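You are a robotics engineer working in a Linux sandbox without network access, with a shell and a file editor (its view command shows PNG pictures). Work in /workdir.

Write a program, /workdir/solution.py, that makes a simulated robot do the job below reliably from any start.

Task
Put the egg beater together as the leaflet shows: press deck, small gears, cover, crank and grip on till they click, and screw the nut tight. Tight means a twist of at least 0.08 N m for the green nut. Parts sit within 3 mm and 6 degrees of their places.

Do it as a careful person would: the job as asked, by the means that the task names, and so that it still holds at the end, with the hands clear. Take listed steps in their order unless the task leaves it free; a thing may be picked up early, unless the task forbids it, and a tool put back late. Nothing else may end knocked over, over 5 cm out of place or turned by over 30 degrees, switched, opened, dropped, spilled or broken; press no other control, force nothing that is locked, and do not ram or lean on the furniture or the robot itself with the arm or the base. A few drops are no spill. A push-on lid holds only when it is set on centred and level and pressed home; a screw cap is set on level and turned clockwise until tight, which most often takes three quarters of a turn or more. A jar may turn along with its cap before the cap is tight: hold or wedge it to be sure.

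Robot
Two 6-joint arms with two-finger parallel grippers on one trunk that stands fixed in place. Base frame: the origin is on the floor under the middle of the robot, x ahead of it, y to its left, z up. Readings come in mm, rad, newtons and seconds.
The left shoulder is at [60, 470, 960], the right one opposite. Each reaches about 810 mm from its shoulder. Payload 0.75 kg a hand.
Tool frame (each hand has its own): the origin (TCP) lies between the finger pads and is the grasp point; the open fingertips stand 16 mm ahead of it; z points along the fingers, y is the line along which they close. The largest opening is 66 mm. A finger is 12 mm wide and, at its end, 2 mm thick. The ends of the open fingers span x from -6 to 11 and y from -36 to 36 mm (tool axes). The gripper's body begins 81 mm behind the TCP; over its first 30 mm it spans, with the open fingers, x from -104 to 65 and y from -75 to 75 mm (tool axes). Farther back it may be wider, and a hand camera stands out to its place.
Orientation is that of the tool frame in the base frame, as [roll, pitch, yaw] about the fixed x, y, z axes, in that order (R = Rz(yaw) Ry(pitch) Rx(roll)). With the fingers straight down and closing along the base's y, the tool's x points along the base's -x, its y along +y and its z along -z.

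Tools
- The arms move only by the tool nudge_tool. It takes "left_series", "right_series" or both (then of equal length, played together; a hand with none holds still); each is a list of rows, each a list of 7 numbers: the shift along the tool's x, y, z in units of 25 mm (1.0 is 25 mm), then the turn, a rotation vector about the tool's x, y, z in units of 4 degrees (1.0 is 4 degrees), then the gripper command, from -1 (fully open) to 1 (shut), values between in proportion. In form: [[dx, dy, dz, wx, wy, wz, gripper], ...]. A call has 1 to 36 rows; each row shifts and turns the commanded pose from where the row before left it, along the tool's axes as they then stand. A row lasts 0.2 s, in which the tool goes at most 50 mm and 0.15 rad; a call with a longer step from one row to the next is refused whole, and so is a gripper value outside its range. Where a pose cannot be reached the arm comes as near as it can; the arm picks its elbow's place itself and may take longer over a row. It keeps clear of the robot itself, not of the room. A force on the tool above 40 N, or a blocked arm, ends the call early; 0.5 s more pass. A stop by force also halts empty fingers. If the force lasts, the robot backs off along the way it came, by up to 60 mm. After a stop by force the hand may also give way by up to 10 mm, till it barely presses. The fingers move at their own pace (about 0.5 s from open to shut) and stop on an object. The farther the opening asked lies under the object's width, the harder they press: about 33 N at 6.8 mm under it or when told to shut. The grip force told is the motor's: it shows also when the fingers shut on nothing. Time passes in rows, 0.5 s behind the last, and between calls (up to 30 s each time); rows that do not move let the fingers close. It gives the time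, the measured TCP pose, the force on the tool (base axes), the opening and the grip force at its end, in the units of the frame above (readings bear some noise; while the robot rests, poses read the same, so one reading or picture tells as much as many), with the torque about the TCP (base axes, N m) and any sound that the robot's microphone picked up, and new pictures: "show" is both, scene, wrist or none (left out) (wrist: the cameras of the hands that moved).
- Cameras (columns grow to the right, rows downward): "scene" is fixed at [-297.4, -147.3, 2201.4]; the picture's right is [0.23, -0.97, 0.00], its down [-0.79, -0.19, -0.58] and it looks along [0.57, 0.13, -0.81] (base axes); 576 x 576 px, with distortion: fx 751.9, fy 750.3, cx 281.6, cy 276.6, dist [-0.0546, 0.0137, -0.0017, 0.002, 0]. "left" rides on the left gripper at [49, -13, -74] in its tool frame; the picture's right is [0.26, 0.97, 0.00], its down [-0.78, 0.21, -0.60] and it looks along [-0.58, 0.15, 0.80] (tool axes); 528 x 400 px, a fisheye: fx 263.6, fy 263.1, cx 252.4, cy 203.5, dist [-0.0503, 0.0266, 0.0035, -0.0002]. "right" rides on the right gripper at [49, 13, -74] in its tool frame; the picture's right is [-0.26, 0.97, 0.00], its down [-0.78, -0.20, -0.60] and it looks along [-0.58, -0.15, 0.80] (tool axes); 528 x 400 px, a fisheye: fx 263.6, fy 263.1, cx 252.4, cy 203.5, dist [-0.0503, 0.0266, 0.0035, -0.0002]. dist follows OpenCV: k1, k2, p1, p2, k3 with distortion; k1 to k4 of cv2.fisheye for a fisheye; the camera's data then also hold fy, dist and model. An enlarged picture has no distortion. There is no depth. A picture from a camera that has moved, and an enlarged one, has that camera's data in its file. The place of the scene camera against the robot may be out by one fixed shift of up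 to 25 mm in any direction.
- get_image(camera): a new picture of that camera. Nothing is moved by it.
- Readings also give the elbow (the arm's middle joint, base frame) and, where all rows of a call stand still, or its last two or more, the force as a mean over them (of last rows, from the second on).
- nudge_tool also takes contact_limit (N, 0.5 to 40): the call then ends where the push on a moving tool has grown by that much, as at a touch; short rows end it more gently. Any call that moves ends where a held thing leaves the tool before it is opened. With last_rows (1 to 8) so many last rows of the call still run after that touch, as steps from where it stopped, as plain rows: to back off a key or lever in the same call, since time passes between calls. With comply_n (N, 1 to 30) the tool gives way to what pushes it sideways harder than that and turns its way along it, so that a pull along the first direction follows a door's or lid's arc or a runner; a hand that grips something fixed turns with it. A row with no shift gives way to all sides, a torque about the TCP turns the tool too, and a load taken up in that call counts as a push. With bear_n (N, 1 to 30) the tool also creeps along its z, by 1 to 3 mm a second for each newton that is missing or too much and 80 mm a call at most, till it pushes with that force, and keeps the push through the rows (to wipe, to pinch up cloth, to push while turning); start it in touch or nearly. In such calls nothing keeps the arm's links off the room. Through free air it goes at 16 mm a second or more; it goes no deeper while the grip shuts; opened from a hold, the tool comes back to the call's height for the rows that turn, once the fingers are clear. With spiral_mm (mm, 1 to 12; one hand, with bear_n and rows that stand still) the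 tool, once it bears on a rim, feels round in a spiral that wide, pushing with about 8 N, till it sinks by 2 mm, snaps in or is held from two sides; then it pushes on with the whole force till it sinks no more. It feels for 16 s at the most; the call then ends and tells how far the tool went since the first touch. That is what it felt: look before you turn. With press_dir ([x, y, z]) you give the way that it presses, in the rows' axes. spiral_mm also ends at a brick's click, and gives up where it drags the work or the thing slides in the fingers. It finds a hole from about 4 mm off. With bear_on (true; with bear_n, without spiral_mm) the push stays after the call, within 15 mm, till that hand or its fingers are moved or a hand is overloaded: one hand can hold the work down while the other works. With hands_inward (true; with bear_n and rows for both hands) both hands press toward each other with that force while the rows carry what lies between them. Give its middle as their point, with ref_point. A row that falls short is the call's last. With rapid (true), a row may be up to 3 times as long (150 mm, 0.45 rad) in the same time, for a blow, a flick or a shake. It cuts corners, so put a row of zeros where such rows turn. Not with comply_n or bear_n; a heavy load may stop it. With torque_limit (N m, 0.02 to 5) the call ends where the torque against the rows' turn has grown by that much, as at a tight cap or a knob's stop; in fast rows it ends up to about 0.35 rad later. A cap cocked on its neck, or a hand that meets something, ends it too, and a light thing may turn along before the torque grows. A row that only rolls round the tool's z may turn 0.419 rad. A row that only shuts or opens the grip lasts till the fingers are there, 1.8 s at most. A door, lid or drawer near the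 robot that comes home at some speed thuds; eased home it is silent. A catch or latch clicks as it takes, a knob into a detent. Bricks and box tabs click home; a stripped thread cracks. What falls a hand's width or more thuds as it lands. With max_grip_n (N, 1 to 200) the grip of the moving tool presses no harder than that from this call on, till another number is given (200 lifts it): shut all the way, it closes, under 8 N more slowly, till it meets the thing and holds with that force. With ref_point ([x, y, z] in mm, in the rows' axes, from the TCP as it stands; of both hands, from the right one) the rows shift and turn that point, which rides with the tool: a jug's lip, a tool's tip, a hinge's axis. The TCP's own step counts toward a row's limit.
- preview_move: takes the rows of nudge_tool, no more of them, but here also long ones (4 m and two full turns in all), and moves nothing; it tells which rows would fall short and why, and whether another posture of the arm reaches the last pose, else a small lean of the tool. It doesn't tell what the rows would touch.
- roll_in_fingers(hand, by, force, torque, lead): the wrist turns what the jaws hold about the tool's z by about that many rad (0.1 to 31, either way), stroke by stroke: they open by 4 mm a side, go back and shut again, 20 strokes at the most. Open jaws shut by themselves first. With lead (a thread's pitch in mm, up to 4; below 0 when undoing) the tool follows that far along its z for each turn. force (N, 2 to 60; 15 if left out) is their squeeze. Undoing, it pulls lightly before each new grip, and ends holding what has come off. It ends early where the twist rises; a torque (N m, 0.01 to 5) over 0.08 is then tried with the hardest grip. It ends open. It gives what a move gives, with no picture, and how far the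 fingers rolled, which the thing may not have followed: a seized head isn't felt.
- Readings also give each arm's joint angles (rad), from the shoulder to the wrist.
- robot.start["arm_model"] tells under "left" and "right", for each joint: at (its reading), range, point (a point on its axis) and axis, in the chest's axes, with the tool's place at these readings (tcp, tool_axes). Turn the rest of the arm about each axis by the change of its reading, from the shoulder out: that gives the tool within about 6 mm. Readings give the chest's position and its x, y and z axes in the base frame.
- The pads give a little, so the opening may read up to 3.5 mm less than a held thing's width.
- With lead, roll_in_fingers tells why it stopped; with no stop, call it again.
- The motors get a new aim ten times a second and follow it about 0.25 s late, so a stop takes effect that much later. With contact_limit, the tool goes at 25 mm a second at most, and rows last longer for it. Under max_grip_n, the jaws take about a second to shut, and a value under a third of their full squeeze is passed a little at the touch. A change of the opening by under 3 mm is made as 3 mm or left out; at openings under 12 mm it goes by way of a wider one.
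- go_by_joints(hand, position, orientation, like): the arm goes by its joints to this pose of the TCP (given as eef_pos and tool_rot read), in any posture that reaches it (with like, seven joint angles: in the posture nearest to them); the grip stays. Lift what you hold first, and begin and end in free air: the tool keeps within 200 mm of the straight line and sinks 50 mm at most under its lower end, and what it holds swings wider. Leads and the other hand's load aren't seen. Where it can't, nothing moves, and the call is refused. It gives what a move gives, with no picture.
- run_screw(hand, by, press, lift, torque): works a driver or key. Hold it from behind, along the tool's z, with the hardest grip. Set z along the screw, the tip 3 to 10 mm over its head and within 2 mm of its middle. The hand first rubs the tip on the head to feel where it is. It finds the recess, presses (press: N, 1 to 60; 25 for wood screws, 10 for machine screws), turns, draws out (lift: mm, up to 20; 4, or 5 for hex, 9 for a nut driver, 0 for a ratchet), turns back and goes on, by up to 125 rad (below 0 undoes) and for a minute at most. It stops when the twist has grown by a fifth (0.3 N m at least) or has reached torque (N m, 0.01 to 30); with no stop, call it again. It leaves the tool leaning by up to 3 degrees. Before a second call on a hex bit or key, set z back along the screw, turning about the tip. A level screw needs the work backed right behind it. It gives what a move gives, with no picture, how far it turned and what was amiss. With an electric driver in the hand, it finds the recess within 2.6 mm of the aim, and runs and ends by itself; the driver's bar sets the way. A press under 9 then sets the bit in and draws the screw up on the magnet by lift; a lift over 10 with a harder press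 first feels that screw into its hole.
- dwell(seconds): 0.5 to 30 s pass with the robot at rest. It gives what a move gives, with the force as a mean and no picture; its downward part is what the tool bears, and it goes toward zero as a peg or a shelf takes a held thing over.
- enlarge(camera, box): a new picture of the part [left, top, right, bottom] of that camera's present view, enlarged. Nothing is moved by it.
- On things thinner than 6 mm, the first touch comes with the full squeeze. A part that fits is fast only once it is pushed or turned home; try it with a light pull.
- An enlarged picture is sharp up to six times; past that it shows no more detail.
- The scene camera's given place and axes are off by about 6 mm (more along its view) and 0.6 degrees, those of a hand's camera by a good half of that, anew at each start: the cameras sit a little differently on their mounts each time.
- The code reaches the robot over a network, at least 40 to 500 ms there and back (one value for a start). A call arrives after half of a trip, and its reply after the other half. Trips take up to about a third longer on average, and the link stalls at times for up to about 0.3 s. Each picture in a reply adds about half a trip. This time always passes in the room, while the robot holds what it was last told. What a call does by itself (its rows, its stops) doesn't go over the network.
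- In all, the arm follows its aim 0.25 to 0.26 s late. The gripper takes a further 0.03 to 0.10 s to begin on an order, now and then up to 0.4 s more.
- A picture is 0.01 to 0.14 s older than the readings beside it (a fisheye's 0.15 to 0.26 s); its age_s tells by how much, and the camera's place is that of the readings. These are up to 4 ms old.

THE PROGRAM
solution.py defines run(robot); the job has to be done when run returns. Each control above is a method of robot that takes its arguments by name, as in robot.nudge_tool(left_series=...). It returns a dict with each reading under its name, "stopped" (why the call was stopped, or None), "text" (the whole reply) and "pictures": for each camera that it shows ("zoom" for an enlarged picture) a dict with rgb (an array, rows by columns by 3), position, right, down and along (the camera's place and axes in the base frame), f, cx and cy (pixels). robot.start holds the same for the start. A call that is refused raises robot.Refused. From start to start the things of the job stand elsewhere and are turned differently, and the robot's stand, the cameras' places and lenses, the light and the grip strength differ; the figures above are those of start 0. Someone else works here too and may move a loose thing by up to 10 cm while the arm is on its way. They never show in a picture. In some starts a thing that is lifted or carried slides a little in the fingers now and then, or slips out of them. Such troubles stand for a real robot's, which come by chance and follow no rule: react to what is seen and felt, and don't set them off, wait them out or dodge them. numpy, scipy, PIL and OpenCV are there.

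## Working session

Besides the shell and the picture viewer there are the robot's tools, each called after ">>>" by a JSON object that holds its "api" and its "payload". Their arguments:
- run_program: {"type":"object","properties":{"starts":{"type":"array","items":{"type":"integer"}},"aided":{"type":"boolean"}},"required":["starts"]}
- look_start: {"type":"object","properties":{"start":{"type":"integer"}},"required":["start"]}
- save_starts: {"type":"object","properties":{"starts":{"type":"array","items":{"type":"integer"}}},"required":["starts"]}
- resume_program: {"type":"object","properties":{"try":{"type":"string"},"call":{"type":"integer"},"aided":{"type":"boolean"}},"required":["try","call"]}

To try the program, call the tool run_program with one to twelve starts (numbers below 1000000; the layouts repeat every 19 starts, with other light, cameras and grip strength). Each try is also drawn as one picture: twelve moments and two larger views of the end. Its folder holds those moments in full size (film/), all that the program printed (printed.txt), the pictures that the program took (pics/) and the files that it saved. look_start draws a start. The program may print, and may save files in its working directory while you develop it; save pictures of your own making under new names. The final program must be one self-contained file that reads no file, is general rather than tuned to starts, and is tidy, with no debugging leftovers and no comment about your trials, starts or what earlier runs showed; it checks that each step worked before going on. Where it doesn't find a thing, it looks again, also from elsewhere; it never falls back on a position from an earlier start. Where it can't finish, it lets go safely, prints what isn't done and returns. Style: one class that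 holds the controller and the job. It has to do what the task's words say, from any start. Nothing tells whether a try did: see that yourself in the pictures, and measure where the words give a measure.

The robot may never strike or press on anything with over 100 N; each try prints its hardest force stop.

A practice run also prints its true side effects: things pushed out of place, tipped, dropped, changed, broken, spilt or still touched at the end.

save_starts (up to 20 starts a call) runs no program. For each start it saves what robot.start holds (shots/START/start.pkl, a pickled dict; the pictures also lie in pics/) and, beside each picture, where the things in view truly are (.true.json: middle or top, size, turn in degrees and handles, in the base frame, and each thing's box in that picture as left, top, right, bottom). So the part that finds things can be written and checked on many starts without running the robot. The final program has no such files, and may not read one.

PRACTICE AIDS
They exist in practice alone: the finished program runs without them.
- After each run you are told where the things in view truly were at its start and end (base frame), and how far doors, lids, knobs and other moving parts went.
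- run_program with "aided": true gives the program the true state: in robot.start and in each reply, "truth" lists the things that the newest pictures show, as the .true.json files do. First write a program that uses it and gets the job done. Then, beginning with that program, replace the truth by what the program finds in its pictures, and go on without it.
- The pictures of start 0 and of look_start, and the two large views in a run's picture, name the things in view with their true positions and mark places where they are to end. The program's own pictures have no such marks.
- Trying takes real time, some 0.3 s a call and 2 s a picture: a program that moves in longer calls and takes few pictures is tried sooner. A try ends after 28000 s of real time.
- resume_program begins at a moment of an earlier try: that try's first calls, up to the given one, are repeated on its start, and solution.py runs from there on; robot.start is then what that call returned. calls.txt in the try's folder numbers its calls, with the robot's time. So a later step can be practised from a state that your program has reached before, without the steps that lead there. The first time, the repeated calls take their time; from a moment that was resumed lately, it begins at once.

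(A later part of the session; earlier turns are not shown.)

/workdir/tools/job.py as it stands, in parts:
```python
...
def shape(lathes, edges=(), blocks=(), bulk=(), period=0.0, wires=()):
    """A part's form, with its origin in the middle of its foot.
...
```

```bash
cd /workdir; for s in 21 23 25 29; do awk '/^STROKE/{n++} n==1||n==3' runs/023_start$s/log.txt | grep -E '^STROKE|tw[0-9]' | sed 's/^ *tw[0-9]* w [0-9.]* //' | cut -c1-100 > /tmp/a$s.txt; done; paste /tmp/a21.txt /tmp/a23.txt | expand -t 95| cut -c1-190; paste /tmp/a25.txt /tmp/a29.txt | expand -t 95 | cut -c1-190
```

```text
STROKE [775] t 1197 height 4.47 at 525.5 71.2 TRUE went 0 total 0 z 1051 jar 535 72 yaw -102 tilt 0                                                                                           
Tz 0.12 F 12 -8 20 miss 1.1 0.6 0.2 | 1.6 -1.2 0.4 trim 0.3 0.1 | 0.5 -0.4                     Tz 0.10 F 11 -10 18 miss 1.2 -0.7 0.9 | 1.2 -1.1 0.2 trim 0.4 -0.2 | 0.4 -0.4
Tz 0.18 F 10 -10 15 miss 3.6 -0.6 -0.6 | 1.8 -1.1 -0.6 trim 1.6 -0.0 | 1.2 -0.8                Tz 0.18 F 10 -9 15 miss 3.0 -1.2 0.6 | 1.1 -1.0 -0.4 trim 1.4 -0.5 | 0.7 -0.7
Tz 0.14 F 10 -9 13 miss 3.4 -1.0 -0.1 | 1.2 -1.0 -0.8 trim 2.9 -0.3 | 1.6 -1.1                 Tz 0.15 F 9 -10 14 miss 1.8 -0.9 1.0 | 0.4 -0.5 -0.3 trim 2.0 -0.8 | 0.8 -0.8
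Tz 0.10 F 9 -9 12 miss 2.2 -1.1 0.4 | 0.4 -0.7 -0.6 trim 3.6 -0.6 | 1.6 -1.3                   Tz 0.14 F 9 -8 12 miss 0.8 -0.7 1.2 | 0.0 -0.4 -0.5 trim 2.2 -0.9 | 0.8 -0.9
Tz 0.10 F 5 -6 10 miss 0.9 -0.8 1.2 | -0.3 -0.4 -0.9 trim 3.9 -0.8 | 1.6 -1.3                  Tz 0.09 F 8 -8 13 miss 0.7 -1.2 1.3 | -0.1 0.3 -0.6 trim 2.4 -1.3 | 0.8 -0.8
Tz 0.10 F 7 -8 9 miss 0.4 -1.6 1.2 | -1.2 0.0 -0.6 trim 3.9 -1.3 | 1.2 -1.3                    Tz 0.08 F 7 -7 13 miss 0.4 -1.6 1.5 | -0.5 0.2 -0.8 trim 2.4 -1.8 | 0.7 -0.8
Tz 0.02 F 6 -6 11 miss -0.2 -2.5 1.5 | -1.8 0.9 0.0 trim 3.9 -2.2 | 0.6 -1.0                   Tz 0.00 F 7 -6 12 miss 0.1 -1.8 1.7 | -0.9 0.5 -0.2 trim 2.4 -2.4 | 0.4 -0.7
Tz 0.12 F -8 7 13 miss -0.8 -2.5 1.9 | -1.6 1.2 0.1 trim 3.7 -3.1 | 0.0 -0.6                   Tz 0.09 F -8 5 11 miss -0.2 -1.9 2.0 | -1.2 0.8 -0.1 trim 2.4 -3.0 | 0.0 -0.5
Tz 0.14 F -8 5 14 miss -1.3 -2.9 2.0 | -1.4 1.3 0.2 trim 3.3 -4.2 | -0.4 -0.2                  Tz 0.15 F -7 5 13 miss -0.5 -2.2 1.9 | -1.3 1.0 0.0 trim 2.4 -3.8 | -0.4 -0.2
Tz 0.17 F -9 6 15 miss -1.9 -2.8 2.0 | -1.5 1.3 0.3 trim 2.7 -5.2 | -1.0 0.2                   Tz 0.13 F -9 5 14 miss -1.0 -2.4 2.2 | -1.3 0.9 0.4 trim 2.1 -4.6 | -0.9 0.1
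Tz 0.16 F -8 5 14 miss -2.4 -3.1 2.3 | -1.1 1.2 0.0 trim 1.8 -6.3 | -1.3 0.6                   Tz 0.19 F -10 5 14 miss -1.1 -2.6 2.4 | -1.0 1.0 0.2 trim 1.7 -5.6 | -1.2 0.4
Tz 0.21 F -7 5 15 miss -3.0 -3.1 2.0 | -1.2 0.9 -0.2 trim 0.7 -7.4 | -1.7 0.9                  Tz 0.18 F -10 5 14 miss -1.8 -2.7 2.6 | -1.3 1.0 -0.1 trim 1.1 -6.5 | -1.6 0.7
Tz 0.21 F -10 8 15 miss -3.8 -2.5 2.4 | -0.9 0.6 -0.7 trim -0.7 -8.3 | -2.0 1.0                Tz 0.18 F -11 8 15 miss -1.7 -2.1 3.0 | -1.1 0.6 -0.1 trim 0.6 -7.2 | -2.0 0.9
STROKE [816] t 1264 height 3.91 at 525.2 70.3 TRUE went 111 total 226 z 1050 jar 535 71 yaw -104 til                                                                                          
Tz -0.01 F 8 -5 18 miss 0.2 0.3 0.3 | 1.0 -0.7 0.3 trim 0.4 0.2 | 1.2 -0.9                     Tz 0.16 F 8 -7 18 miss 0.4 -0.4 0.1 | 0.4 -0.3 -0.1 trim 0.5 -0.2 | 0.6 -0.7
Tz 0.13 F 10 -10 15 miss 0.5 -0.6 0.4 | 0.3 -0.5 -0.4 trim 2.2 -0.2 | 2.1 -1.5                 Tz 0.13 F 11 -10 15 miss 1.1 -1.1 -0.2 | 0.5 -0.0 -0.6 trim 2.2 -1.1 | 1.3 -1.2
Tz 0.16 F 6 -6 13 miss 0.1 -1.0 0.6 | -0.1 -0.2 -0.9 trim 3.5 -0.9 | 2.5 -1.9                  Tz 0.20 F 8 -7 14 miss 0.4 -0.3 0.2 | 0.1 0.1 -0.9 trim 2.9 -1.5 | 1.5 -1.3
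Tz 0.16 F 3 -4 12 miss -0.1 -1.4 0.6 | -0.4 0.2 -1.3 trim 4.2 -2.1 | 2.5 -2.1                  Tz 0.08 F 6 -4 14 miss 0.3 -0.7 0.3 | -0.1 -0.1 -0.9 trim 3.1 -1.9 | 1.5 -1.4
Tz 0.15 F 0 -2 11 miss -0.5 -1.7 0.8 | -0.6 0.3 -1.3 trim 4.4 -3.6 | 2.0 -2.0                  Tz 0.12 F 6 -5 13 miss 0.0 -0.8 0.6 | -0.5 0.0 -1.2 trim 3.3 -2.6 | 1.3 -1.3
Tz 0.10 F -1 2 11 miss -1.4 -2.2 0.7 | -0.7 0.6 -1.0 trim 3.9 -5.6 | 1.1 -1.8                  Tz 0.06 F 3 -2 12 miss -0.2 -0.8 0.5 | -0.7 0.3 -1.2 trim 3.3 -3.6 | 1.0 -1.2
Tz 0.08 F 0 3 11 miss -2.5 -1.9 0.5 | -0.7 0.8 -0.7 trim 2.6 -8.2 | -0.2 -1.2                  Tz 0.01 F 2 -2 12 miss -0.4 -1.2 0.7 | -0.8 0.3 -0.6 trim 3.1 -5.0 | 0.2 -1.0
Tz 0.14 F -7 10 14 miss -4.5 0.3 0.1 | -0.2 0.9 -0.1 trim -1.0 -8.8 | -0.8 -0.2                Tz 0.09 F -11 10 12 miss -1.7 -0.5 0.5 | -0.5 0.8 -0.3 trim 2.2 -5.9 | -0.6 -0.4
Tz 0.14 F -7 10 14 miss -3.7 -0.9 0.7 | -0.2 0.5 -0.5 trim -4.2 -10.3 | -1.3 0.5               Tz 0.14 F -10 9 12 miss -1.7 -0.4 0.5 | -0.2 0.7 -0.1 trim 1.1 -6.9 | -1.3 0.3
Tz 0.21 F -5 9 14 miss -3.5 -2.6 1.3 | 0.1 0.4 -0.7 trim -7.4 -13.0 | -1.9 1.2                 Tz 0.20 F -8 8 13 miss -1.4 -1.1 1.1 | 0.0 0.6 -0.1 trim -0.1 -8.5 | -1.8 1.0
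Tz 0.19 F 0 8 15 miss -3.7 -2.8 1.2 | 0.1 0.5 -1.4 trim -11.3 -16.1 | -2.3 1.9                 Tz 0.18 F -9 8 15 miss -1.4 -1.3 1.4 | 0.2 0.5 -0.6 trim -1.5 -10.2 | -2.2 1.6
Tz 0.21 F 3 6 17 miss -3.8 -2.5 1.2 | 0.5 0.4 -2.1 trim -15.5 -19.1 | -2.6 2.4                 Tz 0.20 F -10 11 14 miss -1.8 -1.2 1.5 | 0.3 -0.0 -0.4 trim -3.3 -12.1 | -2.6 2.0
Tz 0.24 F 1 7 17 miss -0.1 -0.4 -0.1 | 0.4 0.6 -2.5 trim -18.6 -20.8 | -2.8 2.8                Tz 0.17 F -11 12 16 miss -2.0 -0.5 1.3 | 0.3 -0.2 -1.0 trim -5.4 -13.0 | -2.9 2.2
STROKE [589] t 782 height 4.48 at 429.5 -28.5 TRUE went 0 total 0 z 1051 jar 431 -23 yaw -81 tilt 0                                                                                           
Tz -0.04 F 3 7 17 miss -0.5 0.6 0.5 | 0.7 1.4 0.1 trim -0.1 0.1 | 0.2 0.5                      Tz 0.11 F 12 -10 18 miss 0.5 -0.1 0.2 | 1.2 -1.0 0.2 trim 0.1 0.0 | 0.4 -0.3
Tz 0.15 F 9 12 16 miss 0.3 2.2 -0.0 | 1.0 1.5 -0.4 trim -0.1 0.9 | 0.5 1.0                     Tz 0.15 F 10 -11 16 miss 2.9 -0.9 -0.5 | 1.3 -1.1 -0.2 trim 1.1 -0.3 | 0.8 -0.7
Tz 0.15 F 8 11 14 miss 0.4 2.4 0.0 | 0.6 0.8 -0.8 trim -0.0 1.7 | 0.7 1.2                      Tz 0.14 F 9 -10 15 miss 2.4 -0.7 -0.0 | 0.7 -0.6 -0.3 trim 1.9 -0.4 | 1.0 -0.8
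Tz 0.09 F 8 10 14 miss 1.0 1.5 0.3 | 0.5 0.6 -0.9 trim 0.3 2.2 | 0.8 1.4                       Tz 0.11 F 9 -10 13 miss 1.4 -0.4 0.4 | 0.2 -0.3 -0.6 trim 2.4 -0.5 | 1.0 -0.9
Tz 0.11 F 6 8 14 miss 1.0 0.8 0.6 | 0.3 -0.1 -1.1 trim 0.5 2.4 | 0.8 1.4                       Tz 0.12 F 9 -10 13 miss 1.3 -0.8 0.6 | -0.1 -0.3 -0.8 trim 2.8 -0.6 | 1.0 -0.9
Tz 0.06 F 7 7 12 miss 1.2 0.6 1.0 | 0.1 -0.5 -1.0 trim 0.9 2.5 | 0.8 1.2                       Tz 0.09 F 8 -8 12 miss 0.8 -1.1 0.6 | -0.5 -0.1 -0.7 trim 3.0 -1.0 | 0.9 -0.9
Tz -0.01 F 6 7 12 miss 1.3 0.3 1.1 | -0.1 -0.9 -0.8 trim 1.3 2.5 | 0.8 1.0                     Tz 0.02 F 8 -9 13 miss 0.6 -1.7 0.7 | -0.6 0.3 -0.3 trim 3.1 -1.5 | 0.8 -0.9
Tz 0.07 F -6 -8 11 miss 1.4 0.0 1.3 | -0.4 -1.3 -0.4 trim 1.7 2.5 | 0.8 0.5                    Tz 0.07 F -6 5 12 miss -0.1 -1.7 1.3 | -1.0 0.6 -0.2 trim 3.1 -2.1 | 0.4 -0.7
Tz 0.07 F -4 -9 13 miss 1.2 -0.4 1.6 | -0.5 -1.3 0.2 trim 2.1 2.5 | 0.6 0.1                    Tz 0.10 F -7 5 12 miss -0.5 -2.1 1.2 | -1.2 0.9 0.2 trim 3.0 -2.8 | 0.1 -0.5
Tz 0.15 F -3 -7 13 miss 1.3 -0.3 1.6 | -0.8 -1.3 -0.2 trim 2.5 2.4 | 0.4 -0.4                  Tz 0.13 F -10 7 12 miss -0.9 -2.0 1.3 | -1.2 0.9 -0.2 trim 2.8 -3.5 | -0.3 -0.2
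Tz 0.15 F -5 -9 13 miss 1.5 -0.7 1.8 | -1.0 -1.3 -0.2 trim 3.0 2.3 | 0.1 -0.8                  Tz 0.10 F -10 6 12 miss -1.1 -2.0 1.6 | -1.5 0.9 0.1 trim 2.4 -4.2 | -0.9 0.1
Tz 0.15 F -4 -10 14 miss 1.6 -1.1 1.7 | -1.0 -1.1 0.0 trim 3.5 2.0 | -0.2 -1.2                 Tz 0.16 F -10 6 13 miss -1.4 -1.9 1.7 | -1.2 1.1 -0.0 trim 2.0 -4.8 | -1.3 0.5
Tz 0.13 F -4 -11 14 miss 1.6 -1.2 2.0 | -0.8 -1.0 0.3 trim 4.0 1.6 | -0.5 -1.5                 Tz 0.15 F -12 6 13 miss -2.0 -1.7 1.7 | -0.7 0.8 0.0 trim 1.3 -5.4 | -1.4 0.7
STROKE [635] t 844 height 4.18 at 429.3 -29.2 TRUE went 120 total 242 z 1050 jar 430 -23 yaw -81 til                                                                                          
Tz -0.02 F 1 6 14 miss -0.5 0.4 0.3 | 0.5 0.5 0.1 trim -0.3 0.2 | 0.5 0.9                      Tz 0.15 F 10 -9 19 miss 0.5 -0.2 0.2 | 0.5 -0.5 -0.0 trim 0.3 0.0 | 0.8 -0.7
Tz 0.15 F 8 11 14 miss -0.2 0.6 0.4 | 0.6 0.3 -0.7 trim -0.3 1.7 | 1.1 1.6                     Tz 0.14 F 10 -10 15 miss 0.8 -0.5 0.1 | 0.4 -0.5 -0.6 trim 2.1 -0.5 | 1.5 -1.3
Tz 0.10 F 9 11 14 miss 0.3 0.8 0.2 | 0.1 -0.0 -0.7 trim -0.2 2.8 | 1.4 1.9                     Tz 0.16 F 6 -6 15 miss 0.8 -0.6 0.1 | -0.0 -0.4 -0.9 trim 3.2 -0.8 | 1.7 -1.6
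Tz 0.13 F 6 10 13 miss 0.6 0.4 0.6 | -0.1 -0.6 -1.0 trim 0.4 3.5 | 1.5 1.9                     Tz 0.15 F 6 -7 14 miss 0.7 -1.0 0.4 | -0.3 0.2 -0.9 trim 3.9 -1.4 | 1.7 -1.7
Tz 0.10 F 5 7 12 miss 0.7 0.1 0.6 | -0.2 -0.7 -1.3 trim 1.2 3.7 | 1.5 1.4                      Tz 0.13 F 3 -4 13 miss 0.3 -1.3 0.2 | -0.5 0.2 -0.9 trim 4.4 -2.4 | 1.4 -1.7
Tz 0.09 F 6 7 12 miss 0.9 0.0 0.7 | -0.8 -0.6 -1.0 trim 2.2 3.8 | 1.3 0.7                      Tz 0.10 F 0 -2 12 miss -0.2 -1.6 0.4 | -0.8 0.4 -1.1 trim 4.6 -3.6 | 0.9 -1.6
Tz -0.02 F 4 4 11 miss 1.2 -0.2 0.8 | -0.7 -0.6 -0.4 trim 3.4 3.8 | 0.9 -0.0                   Tz 0.01 F -2 3 11 miss -0.9 -1.7 0.4 | -0.7 0.5 -0.8 trim 4.5 -5.3 | 0.2 -1.4
Tz 0.06 F -8 -12 12 miss 0.8 -0.8 1.1 | -0.5 -0.4 0.0 trim 4.4 3.4 | 0.4 -0.9                  Tz 0.06 F -10 11 12 miss -3.3 -0.4 -0.0 | -0.4 0.8 -0.5 trim 2.9 -6.5 | -0.6 -0.8
Tz 0.12 F -9 -11 12 miss 1.0 -0.6 1.3 | -0.6 0.0 0.2 trim 5.3 2.8 | -0.1 -1.5                  Tz 0.09 F -9 11 14 miss -3.9 -1.0 0.2 | 0.0 0.8 -0.1 trim 0.7 -8.0 | -1.3 -0.1
Tz 0.09 F -7 -9 13 miss 1.1 -0.9 1.3 | -0.3 0.2 0.2 trim 6.5 2.2 | -0.6 -2.1                   Tz 0.17 F -8 10 13 miss -3.6 -2.0 1.0 | 0.1 0.5 -0.2 trim -1.8 -10.0 | -1.8 0.5
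Tz 0.11 F -7 -9 14 miss 1.0 -1.1 1.4 | -0.1 0.5 -0.1 trim 7.8 1.1 | -1.0 -2.5                  Tz 0.18 F -8 10 14 miss -3.4 -2.5 1.2 | 0.4 0.4 -0.6 trim -4.3 -12.3 | -2.4 1.1
Tz 0.10 F -7 -11 14 miss 1.0 -1.3 1.6 | 0.1 0.6 -0.4 trim 9.0 -0.1 | -1.5 -2.7                 Tz 0.19 F -7 12 14 miss -3.9 -2.6 1.0 | 0.4 0.3 -0.8 trim -7.2 -14.5 | -2.7 1.6
Tz 0.14 F -10 -13 13 miss 0.9 -1.6 1.7 | 0.4 0.4 -0.6 trim 10.2 -1.7 | -1.6 -2.9               Tz 0.22 F -6 10 14 miss -4.1 -2.3 1.0 | 0.3 0.3 -1.6 trim -10.5 -16.5 | -2.8 1.9
```

```bash
cd /workdir; awk '/^DONE gear/{n++} n==1' runs/023_start21/log.txt | cut -c1-150 | head -90
```

```text
DONE gear clock 440.4 calls 281
   TRUE gear [418.0, -85.0, 909.0] [900.0, 918.0] -161.0
   TRUE gear [529.0, 42.0, 1007.0] [998.0, 1016.0] -30.0
   TRUE jar [535.0, 71.0, 946.0] [900.0, 992.0] -101.0
PLAN gear left [ 50. -60.   0.] 32 -1.9
[287] s035_locate_gear 412.5 -84.8 899.5 tilt 0.0 0.0 yaw 3.9 found 615/719
took the gear: 12.6 wide
[301] s036_sight_gear 536.5 100.8 1029.3 tilt -0.4 -0.1 yaw 22.3 found 476/594 187/249 573/798 725/926 35/62 17/58
[306] s037_sight_gear 537.6 99.5 1020.2 tilt -0.0 -0.1 yaw 21.8 found 486/592 132/182 322/487 554/741 31/59 18/55
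  sink311 0.5 -1.1 18.5 r 0.1 -0.5 0.0 P0 F 2 -0 5
  sink312 1.3 -1.7 17.5 r -0.3 -0.8 -0.0 P0 F 2 -2 7
  sink313 1.4 -1.8 17.5 r -0.6 -0.6 -0.0 P0 F 2 -4 9
  sink314 1.2 -1.6 17.2 r -0.6 -0.5 -0.0 P2 F 0 -1 6
  sink315 0.7 -1.2 17.2 r -0.2 -0.4 0.1 P3 F 2 -1 7
[319] s038_sight_gear 536.8 100.2 1023.6 tilt 7.5 -5.6 yaw 15.5 found 510/635 132/186 520/701 529/718 31/62 15/60
[323] s039_sight_gear 538.9 99.7 1021.6 tilt -0.5 -0.3 yaw 15.5 found 508/635 86/156 484/768 527/727 27/64 19/58
  sink327 0.2 -0.2 18.2 r 0.0 -0.1 -0.1 P0 F 0 1 2
  sink328 0.8 -0.7 18.2 r -0.1 -0.6 -0.3 P0 F 1 -1 6
  sink329 0.7 -0.8 18.2 r -0.3 -0.5 -0.3 P2 F -1 -0 6
  sink330 0.8 -0.4 18.0 r -0.2 -0.4 -0.2 P3 F 0 0 8
[334] s040_sight_gear 534.9 97.4 1025.5 tilt 0.3 -0.3 yaw 18.0 found 418/619 99/161 558/779 535/736 35/64 14/59
[338] s041_sight_gear 537.7 100.4 1019.9 tilt 1.0 -0.5 yaw 17.8 found 360/580 91/154 486/719 548/748 32/63 22/57
  sink341 0.3 0.1 18.4 r 0.0 -0.3 -0.2 P0 F 0 -0 3
  sink342 0.7 -0.8 18.3 r -0.1 -0.7 0.1 P0 F 1 0 4
  sink343 0.6 -1.1 18.3 r -0.3 -0.7 0.1 P2 F 1 -0 6
  sink344 0.5 -0.6 18.1 r -0.2 -0.6 0.1 P3 F -1 2 9
[348] s042_sight_gear 536.4 97.8 1024.9 tilt 2.6 -3.4 yaw 13.5 found 409/602 72/121 569/796 538/729 32/64 20/60
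[353] s043_sight_gear 537.4 99.8 1021.2 tilt 0.2 -0.1 yaw 13.2 found 435/599 73/143 452/751 554/737 34/64 21/59
  sink361 -0.1 0.4 19.3 r 0.1 -0.1 0.2 P0 F 2 1 1
  sink362 0.1 -0.3 18.6 r -0.3 -0.3 -0.1 P0 F 0 1 2
  sink363 0.2 -0.4 18.6 r -0.6 -0.2 0.1 P0 F 1 0 3
  sink364 0.3 0.3 18.3 r -0.3 -0.2 0.4 P2 F -2 -0 10
  sink365 -0.4 0.1 18.3 r 0.1 -0.1 0.0 P3 F -1 1 10
[369] s044_sight_gear 534.7 98.8 1022.0 tilt 0.3 0.2 yaw 12.7 found 430/597 80/152 469/767 556/733 26/64 19/59
[373] s045_sight_gear 535.9 97.2 1021.4 tilt -0.0 -0.3 yaw 12.4 found 431/599 71/130 448/767 555/730 26/64 17/59
  sink378 -0.7 -0.1 19.7 r -0.1 -0.2 -0.2 P0 F 1 0 1
  sink379 0.6 -0.7 19.0 r -0.4 -0.5 -0.1 P0 F -0 0 3
  sink380 0.6 -0.2 18.7 r -0.5 -0.2 0.2 P0 F -1 1 9
  sink381 0.6 -0.0 18.6 r -0.4 -0.2 0.3 P2 F -2 -0 7
  sink382 0.5 0.1 18.6 r -0.2 -0.3 0.1 P3 F -2 0 8
the gear does not go home; looking again
TROUBLE at call 384 clock 591.3
[416] s046_pin_jar 529.3 72.0 900.1 tilt -0.9 -0.3 yaw 83.3 found 112/200 130/230
[416] s047_pin_jar 528.9 71.6 900.3 tilt -0.9 -0.2 yaw 78.1 found 118/197 130/227
[424] s048_sight_gear 534.3 96.6 1026.3 tilt 0.3 -0.6 yaw 22.1 found 522/694 72/140 462/756 518/696 28/63 18/59
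[427] s049_sight_gear 535.9 98.6 1023.6 tilt -0.2 0.9 yaw 22.9 found 386/584 69/151 453/756 523/721 27/63 12/57
  sink433 0.6 -0.6 18.4 r -0.0 -0.2 -0.2 P0 F -1 -0 6
  sink434 0.9 -0.7 18.2 r -0.3 -0.3 -0.1 P0 F -1 -0 3
  sink435 -0.0 -1.0 18.1 r -0.0 -0.2 -0.4 P2 F 0 0 7
  sink436 0.9 0.3 18.5 r -0.2 -0.5 -0.0 P3 F -0 -1 10
[440] s050_sight_gear 538.4 96.6 1025.1 tilt -0.3 0.2 yaw 24.8 found 398/579 57/107 436/726 540/737 22/64 16/59
[444] s051_sight_gear 537.1 99.3 1021.6 tilt 0.1 -0.3 yaw 23.0 found 405/600 64/130 444/745 544/746 28/64 15/58
  sink449 -0.9 -0.1 17.8 r 0.5 -0.1 -0.3 P0 F -2 2 6
  sink450 0.1 0.2 18.2 r -0.1 -0.3 -0.2 P0 F -1 -1 4
  sink451 -0.3 -0.1 17.8 r 0.0 -0.2 -0.3 P2 F 0 2 7
  sink452 -0.3 0.4 17.9 r 0.3 -0.4 -0.3 P3 F -1 2 10
[456] s052_sight_gear 535.9 98.8 1024.2 tilt -0.5 0.2 yaw 25.2 found 402/579 67/129 444/735 561/746 27/63 16/58
[460] s053_sight_gear 537.0 98.2 1020.4 tilt -0.0 -0.2 yaw 22.1 found 412/599 65/113 435/713 566/771 24/63 19/50
  sink461 0.3 -0.1 17.8 r 0.2 0.1 -0.0 P0 F -1 -1 2
  sink462 0.5 -0.3 18.0 r -0.1 -0.4 0.3 P0 F 0 -0 4
  sink463 -0.3 -0.7 17.8 r -0.0 -0.1 -0.4 P2 F -0 1 5
  sink464 -0.0 -0.0 17.6 r 0.1 -0.1 -0.1 P3 F -0 2 8
[468] s054_sight_gear 536.6 98.3 1025.9 tilt 0.7 -0.5 yaw 21.0 found 427/618 77/126 510/737 549/732 42/64 15/61
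[472] s055_sight_gear 538.5 100.1 1022.0 tilt -1.0 0.4 yaw 22.9 found 390/598 71/122 420/714 554/750 26/63 17/58
  sink474 0.8 0.5 18.7 r 0.2 -0.2 0.1 P0 F 0 -1 2
  sink475 0.4 -0.8 18.6 r -0.3 -0.4 -0.1 P0 F -0 -0 5
  sink476 -0.1 -0.6 18.2 r -0.0 -0.3 -0.5 P2 F -1 2 8
  sink477 -0.3 -0.1 18.1 r 0.5 -0.1 -0.5 P3 F -0 2 9
[481] s056_sight_gear 537.7 97.6 1024.8 tilt 0.8 -0.7 yaw 21.2 found 387/574 29/108 493/747 563/753 40/64 15/60
[485] s057_sight_gear 539.3 100.6 1021.1 tilt -0.4 0.1 yaw 22.0 found 386/602 62/134 362/762 556/752 26/64 19/48
  sink488 0.4 0.0 18.2 r -0.1 0.1 -0.3 P0 F -1 -1 3
  sink489 0.2 -0.3 18.1 r -0.4 -0.2 -0.1 P0 F 0 -1 4
  sink490 -0.1 -0.4 17.8 r -0.1 -0.3 -0.3 P2 F -1 0 9
  sink491 -0.1 -0.1 17.5 r 0.1 -0.4 -0.3 P3 F 2 -1 9
the gear does not go home; looking again
TROUBLE at call 493 clock 749.5
[525] s058_pin_jar 530.2 71.0 900.1 tilt -1.7 0.5 yaw 79.2 found 153/235 153/236 30/44
[525] s059_pin_jar 530.1 70.7 900.1 tilt -1.7 0.6 yaw 78.2 found 157/238 153/236 29/44
[533] s060_sight_gear 539.2 92.6 1032.8 tilt -0.3 -0.0 yaw 24.4 found 451/672 46/115 368/534 680/865 46/64 25/62
[537] s061_sight_gear 534.1 102.3 1022.3 tilt 0.3 0.1 yaw 16.0 found 525/685 121/186 474/762 649/841 42/64 23/59
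  sink541 -0.9 -0.5 16.4 r 0.0 0.3 -0.1 P0 F -0 0 1
  sink542 -0.6 -0.6 16.0 r -0.1 0.1 -0.0 P0 F -4 1 3
  sink543 -0.6 -0.8 16.1 r -0.0 -0.1 -0.2 P2 F -4 2 6
  sink544 -1.0 -0.4 10.7 r 0.3 0.4 -0.3 P3 F -2 0 1
  sink545 -1.0 0.4 5.3 r -0.1 0.5 0.2 P0 F 0 0 0
  sink546 -0.9 -0.2 1.4 r 0.2 0.3 -0.3 P0 F -1 -0 2
  sink547 -0.9 -0.4 1.2 r 0.1 0.1 -0.3 P0 F -2 -1 3
  sink548 -1.0 -0.4 1.0 r -0.1 0.1 0.0 P2 F -2 1 4
  sink549 -1.0 -0.2 0.6 r 0.1 -0.1 -0.1 P3 F -1 1 10
  sink550 -0.8 -0.4 0.8 r -0.1 -0.1 0.0 P4 F -2 0 6
```

```bash
cd /workdir; python3 - <<'E'
import cv2,numpy as np
d='runs/023_start21/'
ims=[cv2.imread(d+f) for f in ('s037_sight_gear.jpg','s061_sight_gear.jpg')]
print([i.shape for i in ims])
W=1300
ims=[cv2.resize(i,(W,int(i.shape[0]*W/i.shape[1])),interpolation=cv2.INTER_AREA) for i in ims]
cv2.imwrite('v/a.jpg',np.vstack(ims))
print(np.vstack(ims).shape)
E
```

```text
[(792, 1584, 3), (792, 1584, 3)]
(1300, 1300, 3)
```

View /workdir/v/a.jpg

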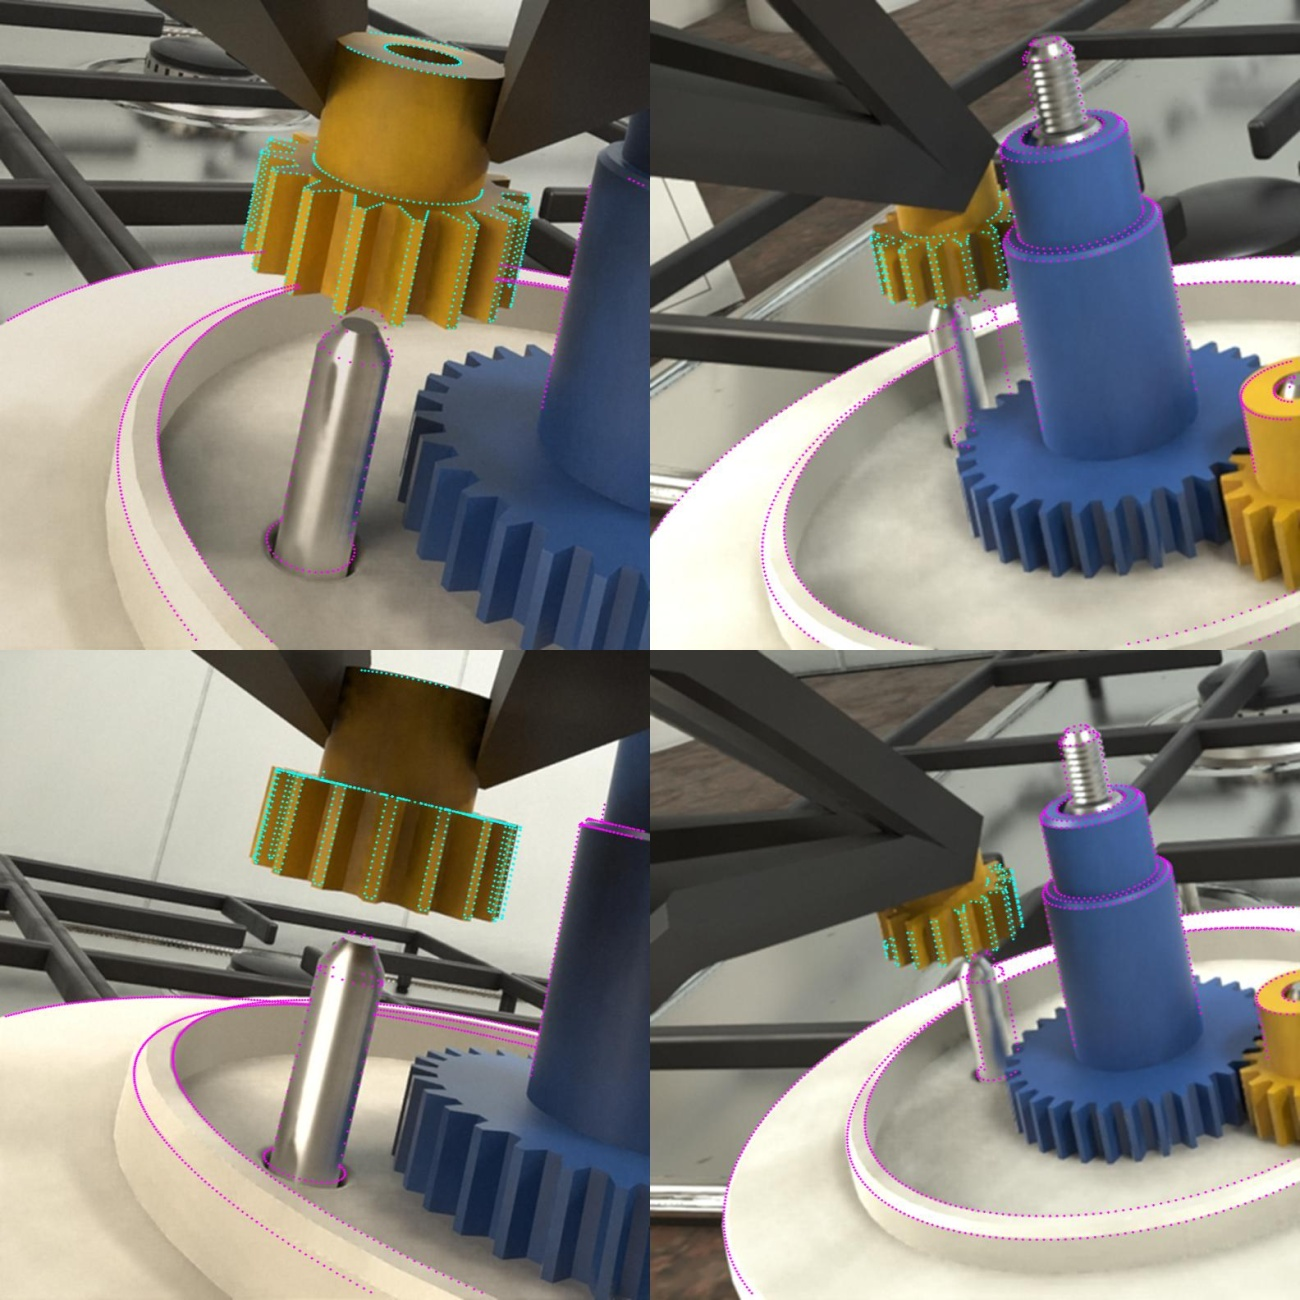

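```bash
cd /workdir; sed -n 175,378p src/a_shapes.py; cat tools/off.py tools/sightbench.py
```

```text
    finger = FINGER_POINTS + [0, opening / 2, 0]
    return np.concatenate([finger, finger * [1, -1, 1], BODY_POINTS])


def part_points(thing):
    """Points that stand for a part."""
    rims = [circle(x, 0, radius, z)[::8] for x, radius, *levels in SHAPES[thing.kind].bulk for z in levels]
    return thing.place + np.concatenate(rims) @ thing.axes.T


def hidden_by_fingers(hand, points, eye):
    """Which points the fingers of a hand, given as (TCP, axes, opening), hide from the eye."""
    tcp, axes, opening = hand
    hidden = np.zeros(len(points), bool)
    for side in (-1, 1):
        mirror = np.array([1, side, 1])
        start = (points - tcp) @ axes * mirror - [0, opening / 2, 0]
        ray = (eye - points) @ axes * mirror
        room, rate = FINGER[:, 3] - start @ FINGER[:, :3].T, ray @ FINGER[:, :3].T + 1e-12
        first = np.where(rate < 0, room / rate, 0).max(1)
        last = np.where(rate > 0, room / rate, 1).min(1)
        hidden |= np.maximum(first, 0) < np.minimum(last, 1)
    return hidden


def shown(view, points):
    """Which points, of an array of any shape, a whole picture shows from near enough."""
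    pixels = project(view, points)
    seen = ((pixels > 0) & (pixels < np.array(view.rgb.shape[1::-1]) - 1)).all(-1)
    seen &= (np.linalg.norm(pixels - view.centre, axis=-1) < 265) & (np.linalg.norm(points - view.place, axis=-1) < 450)
    for hand in view.hands:
        seen[seen] = ~hidden_by_fingers(hand, points[seen], view.place)
    return seen


def contrast(view, sigma):
    """The picture's colour gradients, by columns and by rows."""
    cache = vars(view).setdefault("gradients", {})
    if sigma not in cache:
        smooth = blur(np.sqrt(view.rgb.astype(np.float32) + 8), sigma)
        grey = smooth.mean(2, keepdims=True)
        smooth = grey + 1.6 * (smooth - grey)
        cache[sigma] = [cv2.Sobel(smooth, cv2.CV_32F, *order, scale=sigma / 8)
                        for order in ((1, 0), (0, 1))]
    return cache[sigma]


def edge_strength(view, pixels, normals, sigma):
    """How plainly an edge with these normals runs through these pixels, from 0 to 1."""
    by_x, by_y = (sample(image, pixels) for image in contrast(view, sigma))
    nx, ny = normals[:, None, :1], normals[:, None, 1:]
    across = ((by_x * nx + by_y * ny) ** 2).sum(2)
    along = ((by_y * nx - by_x * ny) ** 2).sum(2)
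    strength = np.sqrt(np.maximum(across - 3 * along, 0))
    return strength / (strength + 0.35)


def visible_edges(view, thing, scene):
    """The edge points of a part that the view shows, with their pixels and normals."""
    scale = view.focal[0] / np.linalg.norm(thing.place - view.place)
    points, tangents = outline(thing, view.place, max(1, round(9 / scale)))
    pixels = project(view, points)
    seen = ((pixels > 4) & (pixels < np.array(view.rgb.shape[1::-1]) - 5)).all(1)
    seen &= (points - view.place) @ view.axes[:, 2] > 10
    for other in scene:
        seen[seen] = ~hidden_by(other, points[seen], view.place)
    for hand in view.hands:
        seen[seen] = ~hidden_by_fingers(hand, points[seen], view.place)
    ahead = unit(project(view, points + 0.01 * tangents) - pixels)
    return points[seen], pixels[seen], (ahead[:, ::-1] * [1, -1])[seen]


def pixel_slopes(view, points):
    """How the pixels of points move with the points."""
    pixels = project(view, points)
    return np.stack([project(view, points + 0.01 * axis) - pixels for axis in np.eye(3)], -1) / 0.01


def displace(thing, shift, spin, pivot):
    rotation = turn(spin)
    thing.place = pivot + rotation @ (thing.place - pivot) + shift
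    thing.axes = rotation @ thing.axes


def search(views, things, scene, reach, spins=(UP * 0,), axes=np.eye(3), pivot=None):
    """Shift parts together, within the reach along three axes, and turn them to where most edges show.

    Returns the shift and a score of the edges.
    """
    step = max(0.4, max(reach) / 10)
    shifts = np.stack(np.meshgrid(*[np.arange(-int(r / step), int(r / step) + 1) * step
                                    for r in reach]), -1).reshape(-1, 3) @ axes.T
    scores = np.zeros((len(spins), len(shifts)))
    pivot = middle(things[0]) if pivot is None else pivot
    for score, spin in zip(scores, spins):
        for thing in things:
            displace(thing, 0, spin, pivot)
        for view in views:
            for thing in things:
                points, pixels, normals = visible_edges(view, thing, scene)
                if len(points):
                    few = slice(None, None, 1 + len(points) // 200)
                    moved = pixels[few, None] + shifts @ pixel_slopes(view, points[few]).transpose(0, 2, 1)
                    scale = view.focal[0] / np.linalg.norm(thing.place - view.place)
                    sigma = int(np.clip(0.45 * step * scale + 0.5, 1, 4))
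                    score += (edge_strength(view, moved, normals[few], sigma) - 0.15).sum(0) * few.step
        for thing in things:
            displace(thing, 0, -spin, pivot)
    scores *= 1 - 0.06 * (shifts ** 2).sum(1) / max(reach) ** 2
    spin, shift = np.unravel_index(scores.argmax(), scores.shape)
    for thing in things:
        displace(thing, shifts[shift], spins[spin], pivot)
    return shifts[shift], scores.max()


def glance(view, things, scene, reach):
    """How far across one view parts lie from where they are thought to, and the score of their edges there."""
    shift, score = search([view], things, scene, (reach, reach, 0), axes=view.axes)
    for thing in things:
        thing.place = thing.place - shift
    return np.r_[(shift @ view.axes)[:2], score]


def triangulate(views, groups, glances):
    """Shift groups of parts, and the second of two views a little, to suit the glances at them."""
    rows, sides = [np.diag([0.25] * 3 * len(groups) + [0.6] * 3)], [np.zeros(3 * len(groups) + 3)]
    for g, pair in enumerate(glances):
        for v, (view, (*shift, score)) in enumerate(zip(views, pair)):
            weight = 3 * np.clip(score / 25, 0, 1)
            rows.append(weight * np.kron(np.r_[np.eye(len(groups))[g], -v], view.axes.T[:2]))
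            sides.append(weight * np.array(shift))
    shifts = np.linalg.lstsq(np.concatenate(rows), np.concatenate(sides), rcond=None)[0].reshape(-1, 3)
    for things, shift in zip([*groups, views[1:]], shifts):
        for thing in things:
            thing.place = thing.place + shift


def yaws(span, step):
    """Turns about the vertical, spread over the span."""
    count = max(1, round(span / step))
    return (np.arange(count) - count // 2)[:, None] * span / count * UP


def fit(views, groups, scene, widths=WIDTHS, slack=8.0):
    """Move groups of parts, and all views but the first a little, until the edges lie on those seen.

    A group is (parts, pivot, spreads of the shift and the turn in base axes). For each group and
    view, the number of edge points found and the number sought are returned.
    """
    loose = slack * np.array([0.25] * 3 + [0.05 * DEG] * 3)
    spreads = np.concatenate([group[2] for group in groups] + [0 * loose] + [loose] * (len(views) - 1))
    total = np.zeros(len(spreads))
    found = np.zeros((len(groups), len(views), 2))
    for width in widths:
        normal, pull = np.eye(len(total)), -total
        found[:] = 0
        for v, view in enumerate(views):
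            for g, (things, pivot, _) in enumerate(groups):
                for thing in things:
                    points, pixels, normals = visible_edges(view, thing, scene)
                    if not len(points):
                        continue
                    slopes = np.einsum("na,nai->ni", normals, pixel_slopes(view, points))
                    scale = np.linalg.norm(slopes, axis=1).mean()
                    offsets, weights = nearest_edges(view, pixels, normals, max(width * scale, 1.0))
                    found[g, v] += (weights > 0.2).sum(), len(points)
                    rows = np.zeros((len(points), len(total)))
                    rows[:, 6 * g:6 * g + 6] = np.c_[slopes, np.cross(points - pivot, slopes)]
                    at = 6 * (len(groups) + v)
                    rows[:, at:at + 6] = -np.c_[slopes, np.cross(points - view.place, slopes)]
                    rows *= spreads
                    weights = weights / max(width * scale, 1.5) ** 2
                    normal += (rows * weights[:, None]).T @ rows
                    pull = pull + rows.T @ (weights * offsets)
        step = np.linalg.solve(normal, pull) * (1.4 if width > 0.2 else 1)
        total = total + step
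        step = (step * spreads).reshape(-1, 6)
        for (things, pivot, _), change in zip(groups, step):
            for thing in things:
                displace(thing, change[:3], change[3:], pivot)
        for view, change in zip(views, step[len(groups):]):
            displace(view, change[:3], change[3:], view.place)
    return found


def share(found):
    """The share of the edge points sought that a fit found."""
    return found[..., 0].sum() / max(found[..., 1].sum(), 1)


def nearest_edges(view, pixels, normals, width):
    """For each edge point, the offset in pixels to the edge that it most likely is, and its weight."""
    offsets = np.arange(-int(2.5 * width) - 2, int(2.5 * width) + 3, dtype=float)
    tangents = normals[:, ::-1] * [-1, 1]
    strength = np.mean([edge_strength(view, (pixels + shift * tangents)[:, None]
                                      + offsets[:, None] * normals[:, None], normals, 1)
                        for shift in (-2.0, 0.0, 2.0)], 0)
    before, middle, after = strength[:, :-2], strength[:, 1:-1], strength[:, 2:]
    peaks = (middle > before) & (middle >= after)
    fine = offsets[1:-1] + peaks * (after - before) / (2 * np.maximum(2 * middle - before - after, 1e-6))
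    merit = peaks * middle * np.exp(-0.5 * (fine / width) ** 2)
    best = np.arange(len(pixels)), merit.argmax(1)
    return fine[best], merit[best]

import sys; sys.path.insert(0,'/workdir/tools')
from devjob import *
def restore(run,n,shot=None,survey=None):
    """offline controller from a survey pkl (and the state of a later shot)"""
    d=f'/workdir/runs/{run}_start{n}/'
    st=pickle.load(open(f'/workdir/shots/{n%19}/start.pkl','rb'))
    j=EggBeater(Record(start=st))
    k=pickle.load(open(survey and d+survey or sorted(glob.glob(d+'survey*.pkl'))[0],'rb')); j.arms=k['arms']; j.take_stock(k['views']); j.views=k['views']; j.truth=k['truth']
    if shot:
        s=pickle.load(open(glob.glob(d+shot+'*.pkl')[0],'rb')); j.arms=s['arms']; j.things=s['things']; j.built=s['built']; j.parts=list(j.things); j.views=s['views']
        for h,_,o in s['views'][0].arms: j.reading[h+'_grip_width']=o
    return j
import os; os.environ['OMP_NUM_THREADS']=os.environ['OPENBLAS_NUM_THREADS']='1'
import sys,glob,time; sys.path.insert(0,'/workdir/tools')
from devjob import *
cv2.setNumThreads(1)
def case(f,seed,amp,grads,tilt):
    k=pickle.load(open(f,'rb')); j=EggBeater.__new__(EggBeater)
    j.arms,j.things,j.built=k['arms'],k['things'],k['built']; thing=k['shown'][0]; V=k['views']; hand=V[0].hand
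    j.parts=j.things
    for v,g in zip(V,grads): v.gradients=g
    for t in j.things: t.floor=97-PARTS[t.kind].seat if getattr(t,"covered",0) else 9 if t.kind in("drive","gear") and among(t,j.built) else getattr(t,"floor",0)
    get=lambda kind:[t for t in j.built if t.kind==kind]
    if thing.kind=='whisk': sites=[(get('jar')[0],x) for x in SIDES]
    elif thing.kind=='deck': sites=[(get('jar')[0],0)]
    elif thing.kind=='gear': sites=[(w,0) for w in get('whisk')]
    elif thing.kind=='grip': sites=[(get('crank')[0],50)]
    else: sites=[(get('deck')[0],0)]
    site=min(sites,key=lambda s:np.linalg.norm(j.spot(s,0)[:2]-thing.place[:2]))
    rel=lambda:thing.place-j.spot(site,PARTS[thing.kind].gate)
    ref=rel(); rng=np.random.default_rng(seed)
    for v in V: j.place_view(v)
    d=rng.uniform(-1,1,3)*[amp,amp,1]; w=rng.uniform(-1,1)*2*DEG*UP; p=j.built[0].place.copy()
    for t in j.built: displace(t,d,w,p)
    tool=j.pose(hand)[1]
    displace(thing,tool@(rng.uniform(-1,1,3)*[amp*.6,.5,amp*.6]),tool[:,1]*rng.uniform(-1,1)*tilt*DEG+rng.uniform(-1,1)*2*DEG*UP,thing.place+PARTS[thing.kind].height*UP)
    it=iter(V); j.zoom=lambda *a:next(it); out=[]
    j.show=lambda tag,views,things,found: out.append(found)
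    try: j.sight(hand,thing,site,5); ok=True
    except Trouble: ok=False
    return ok,rel()-ref,out[-1]
def many(a):
    n,f=a; grads=[{},{}]; R=[case(f,n*10+s,float(sys.argv[2]),grads,float(sys.argv[3])) for s in range(4)]
    E=np.array([r[1] for r in R]); best=int(np.argmax([share(r[2][0])+share(r[2][1]) for r in R])); dev=np.linalg.norm((E-E[best])*[1,1,.5],axis=1)
    bad=sum((d>0.8) or not r[0] for d,r in zip(dev,R))
    return bad,f"{f[14:-4].replace('_sight','')} dev {fmt(dev)} ok {''.join('01'[r[0]] for r in R)} best-ref {fmt(E[best])}" if bad or np.linalg.norm(E[best][:2])>1.2 else None
if __name__=='__main__':
    from multiprocessing import Pool
    t0=time.time(); F=sorted(glob.glob('/workdir/runs/'+sys.argv[1])); R=Pool(2).map(many,list(enumerate(F)),1)
    print('\n'.join(r[1] for r in R if r[1])); print(sum(r[0] for r in R),'bad of',4*len(F),'time each',round((time.time()-t0)/2/len(F),2))
```

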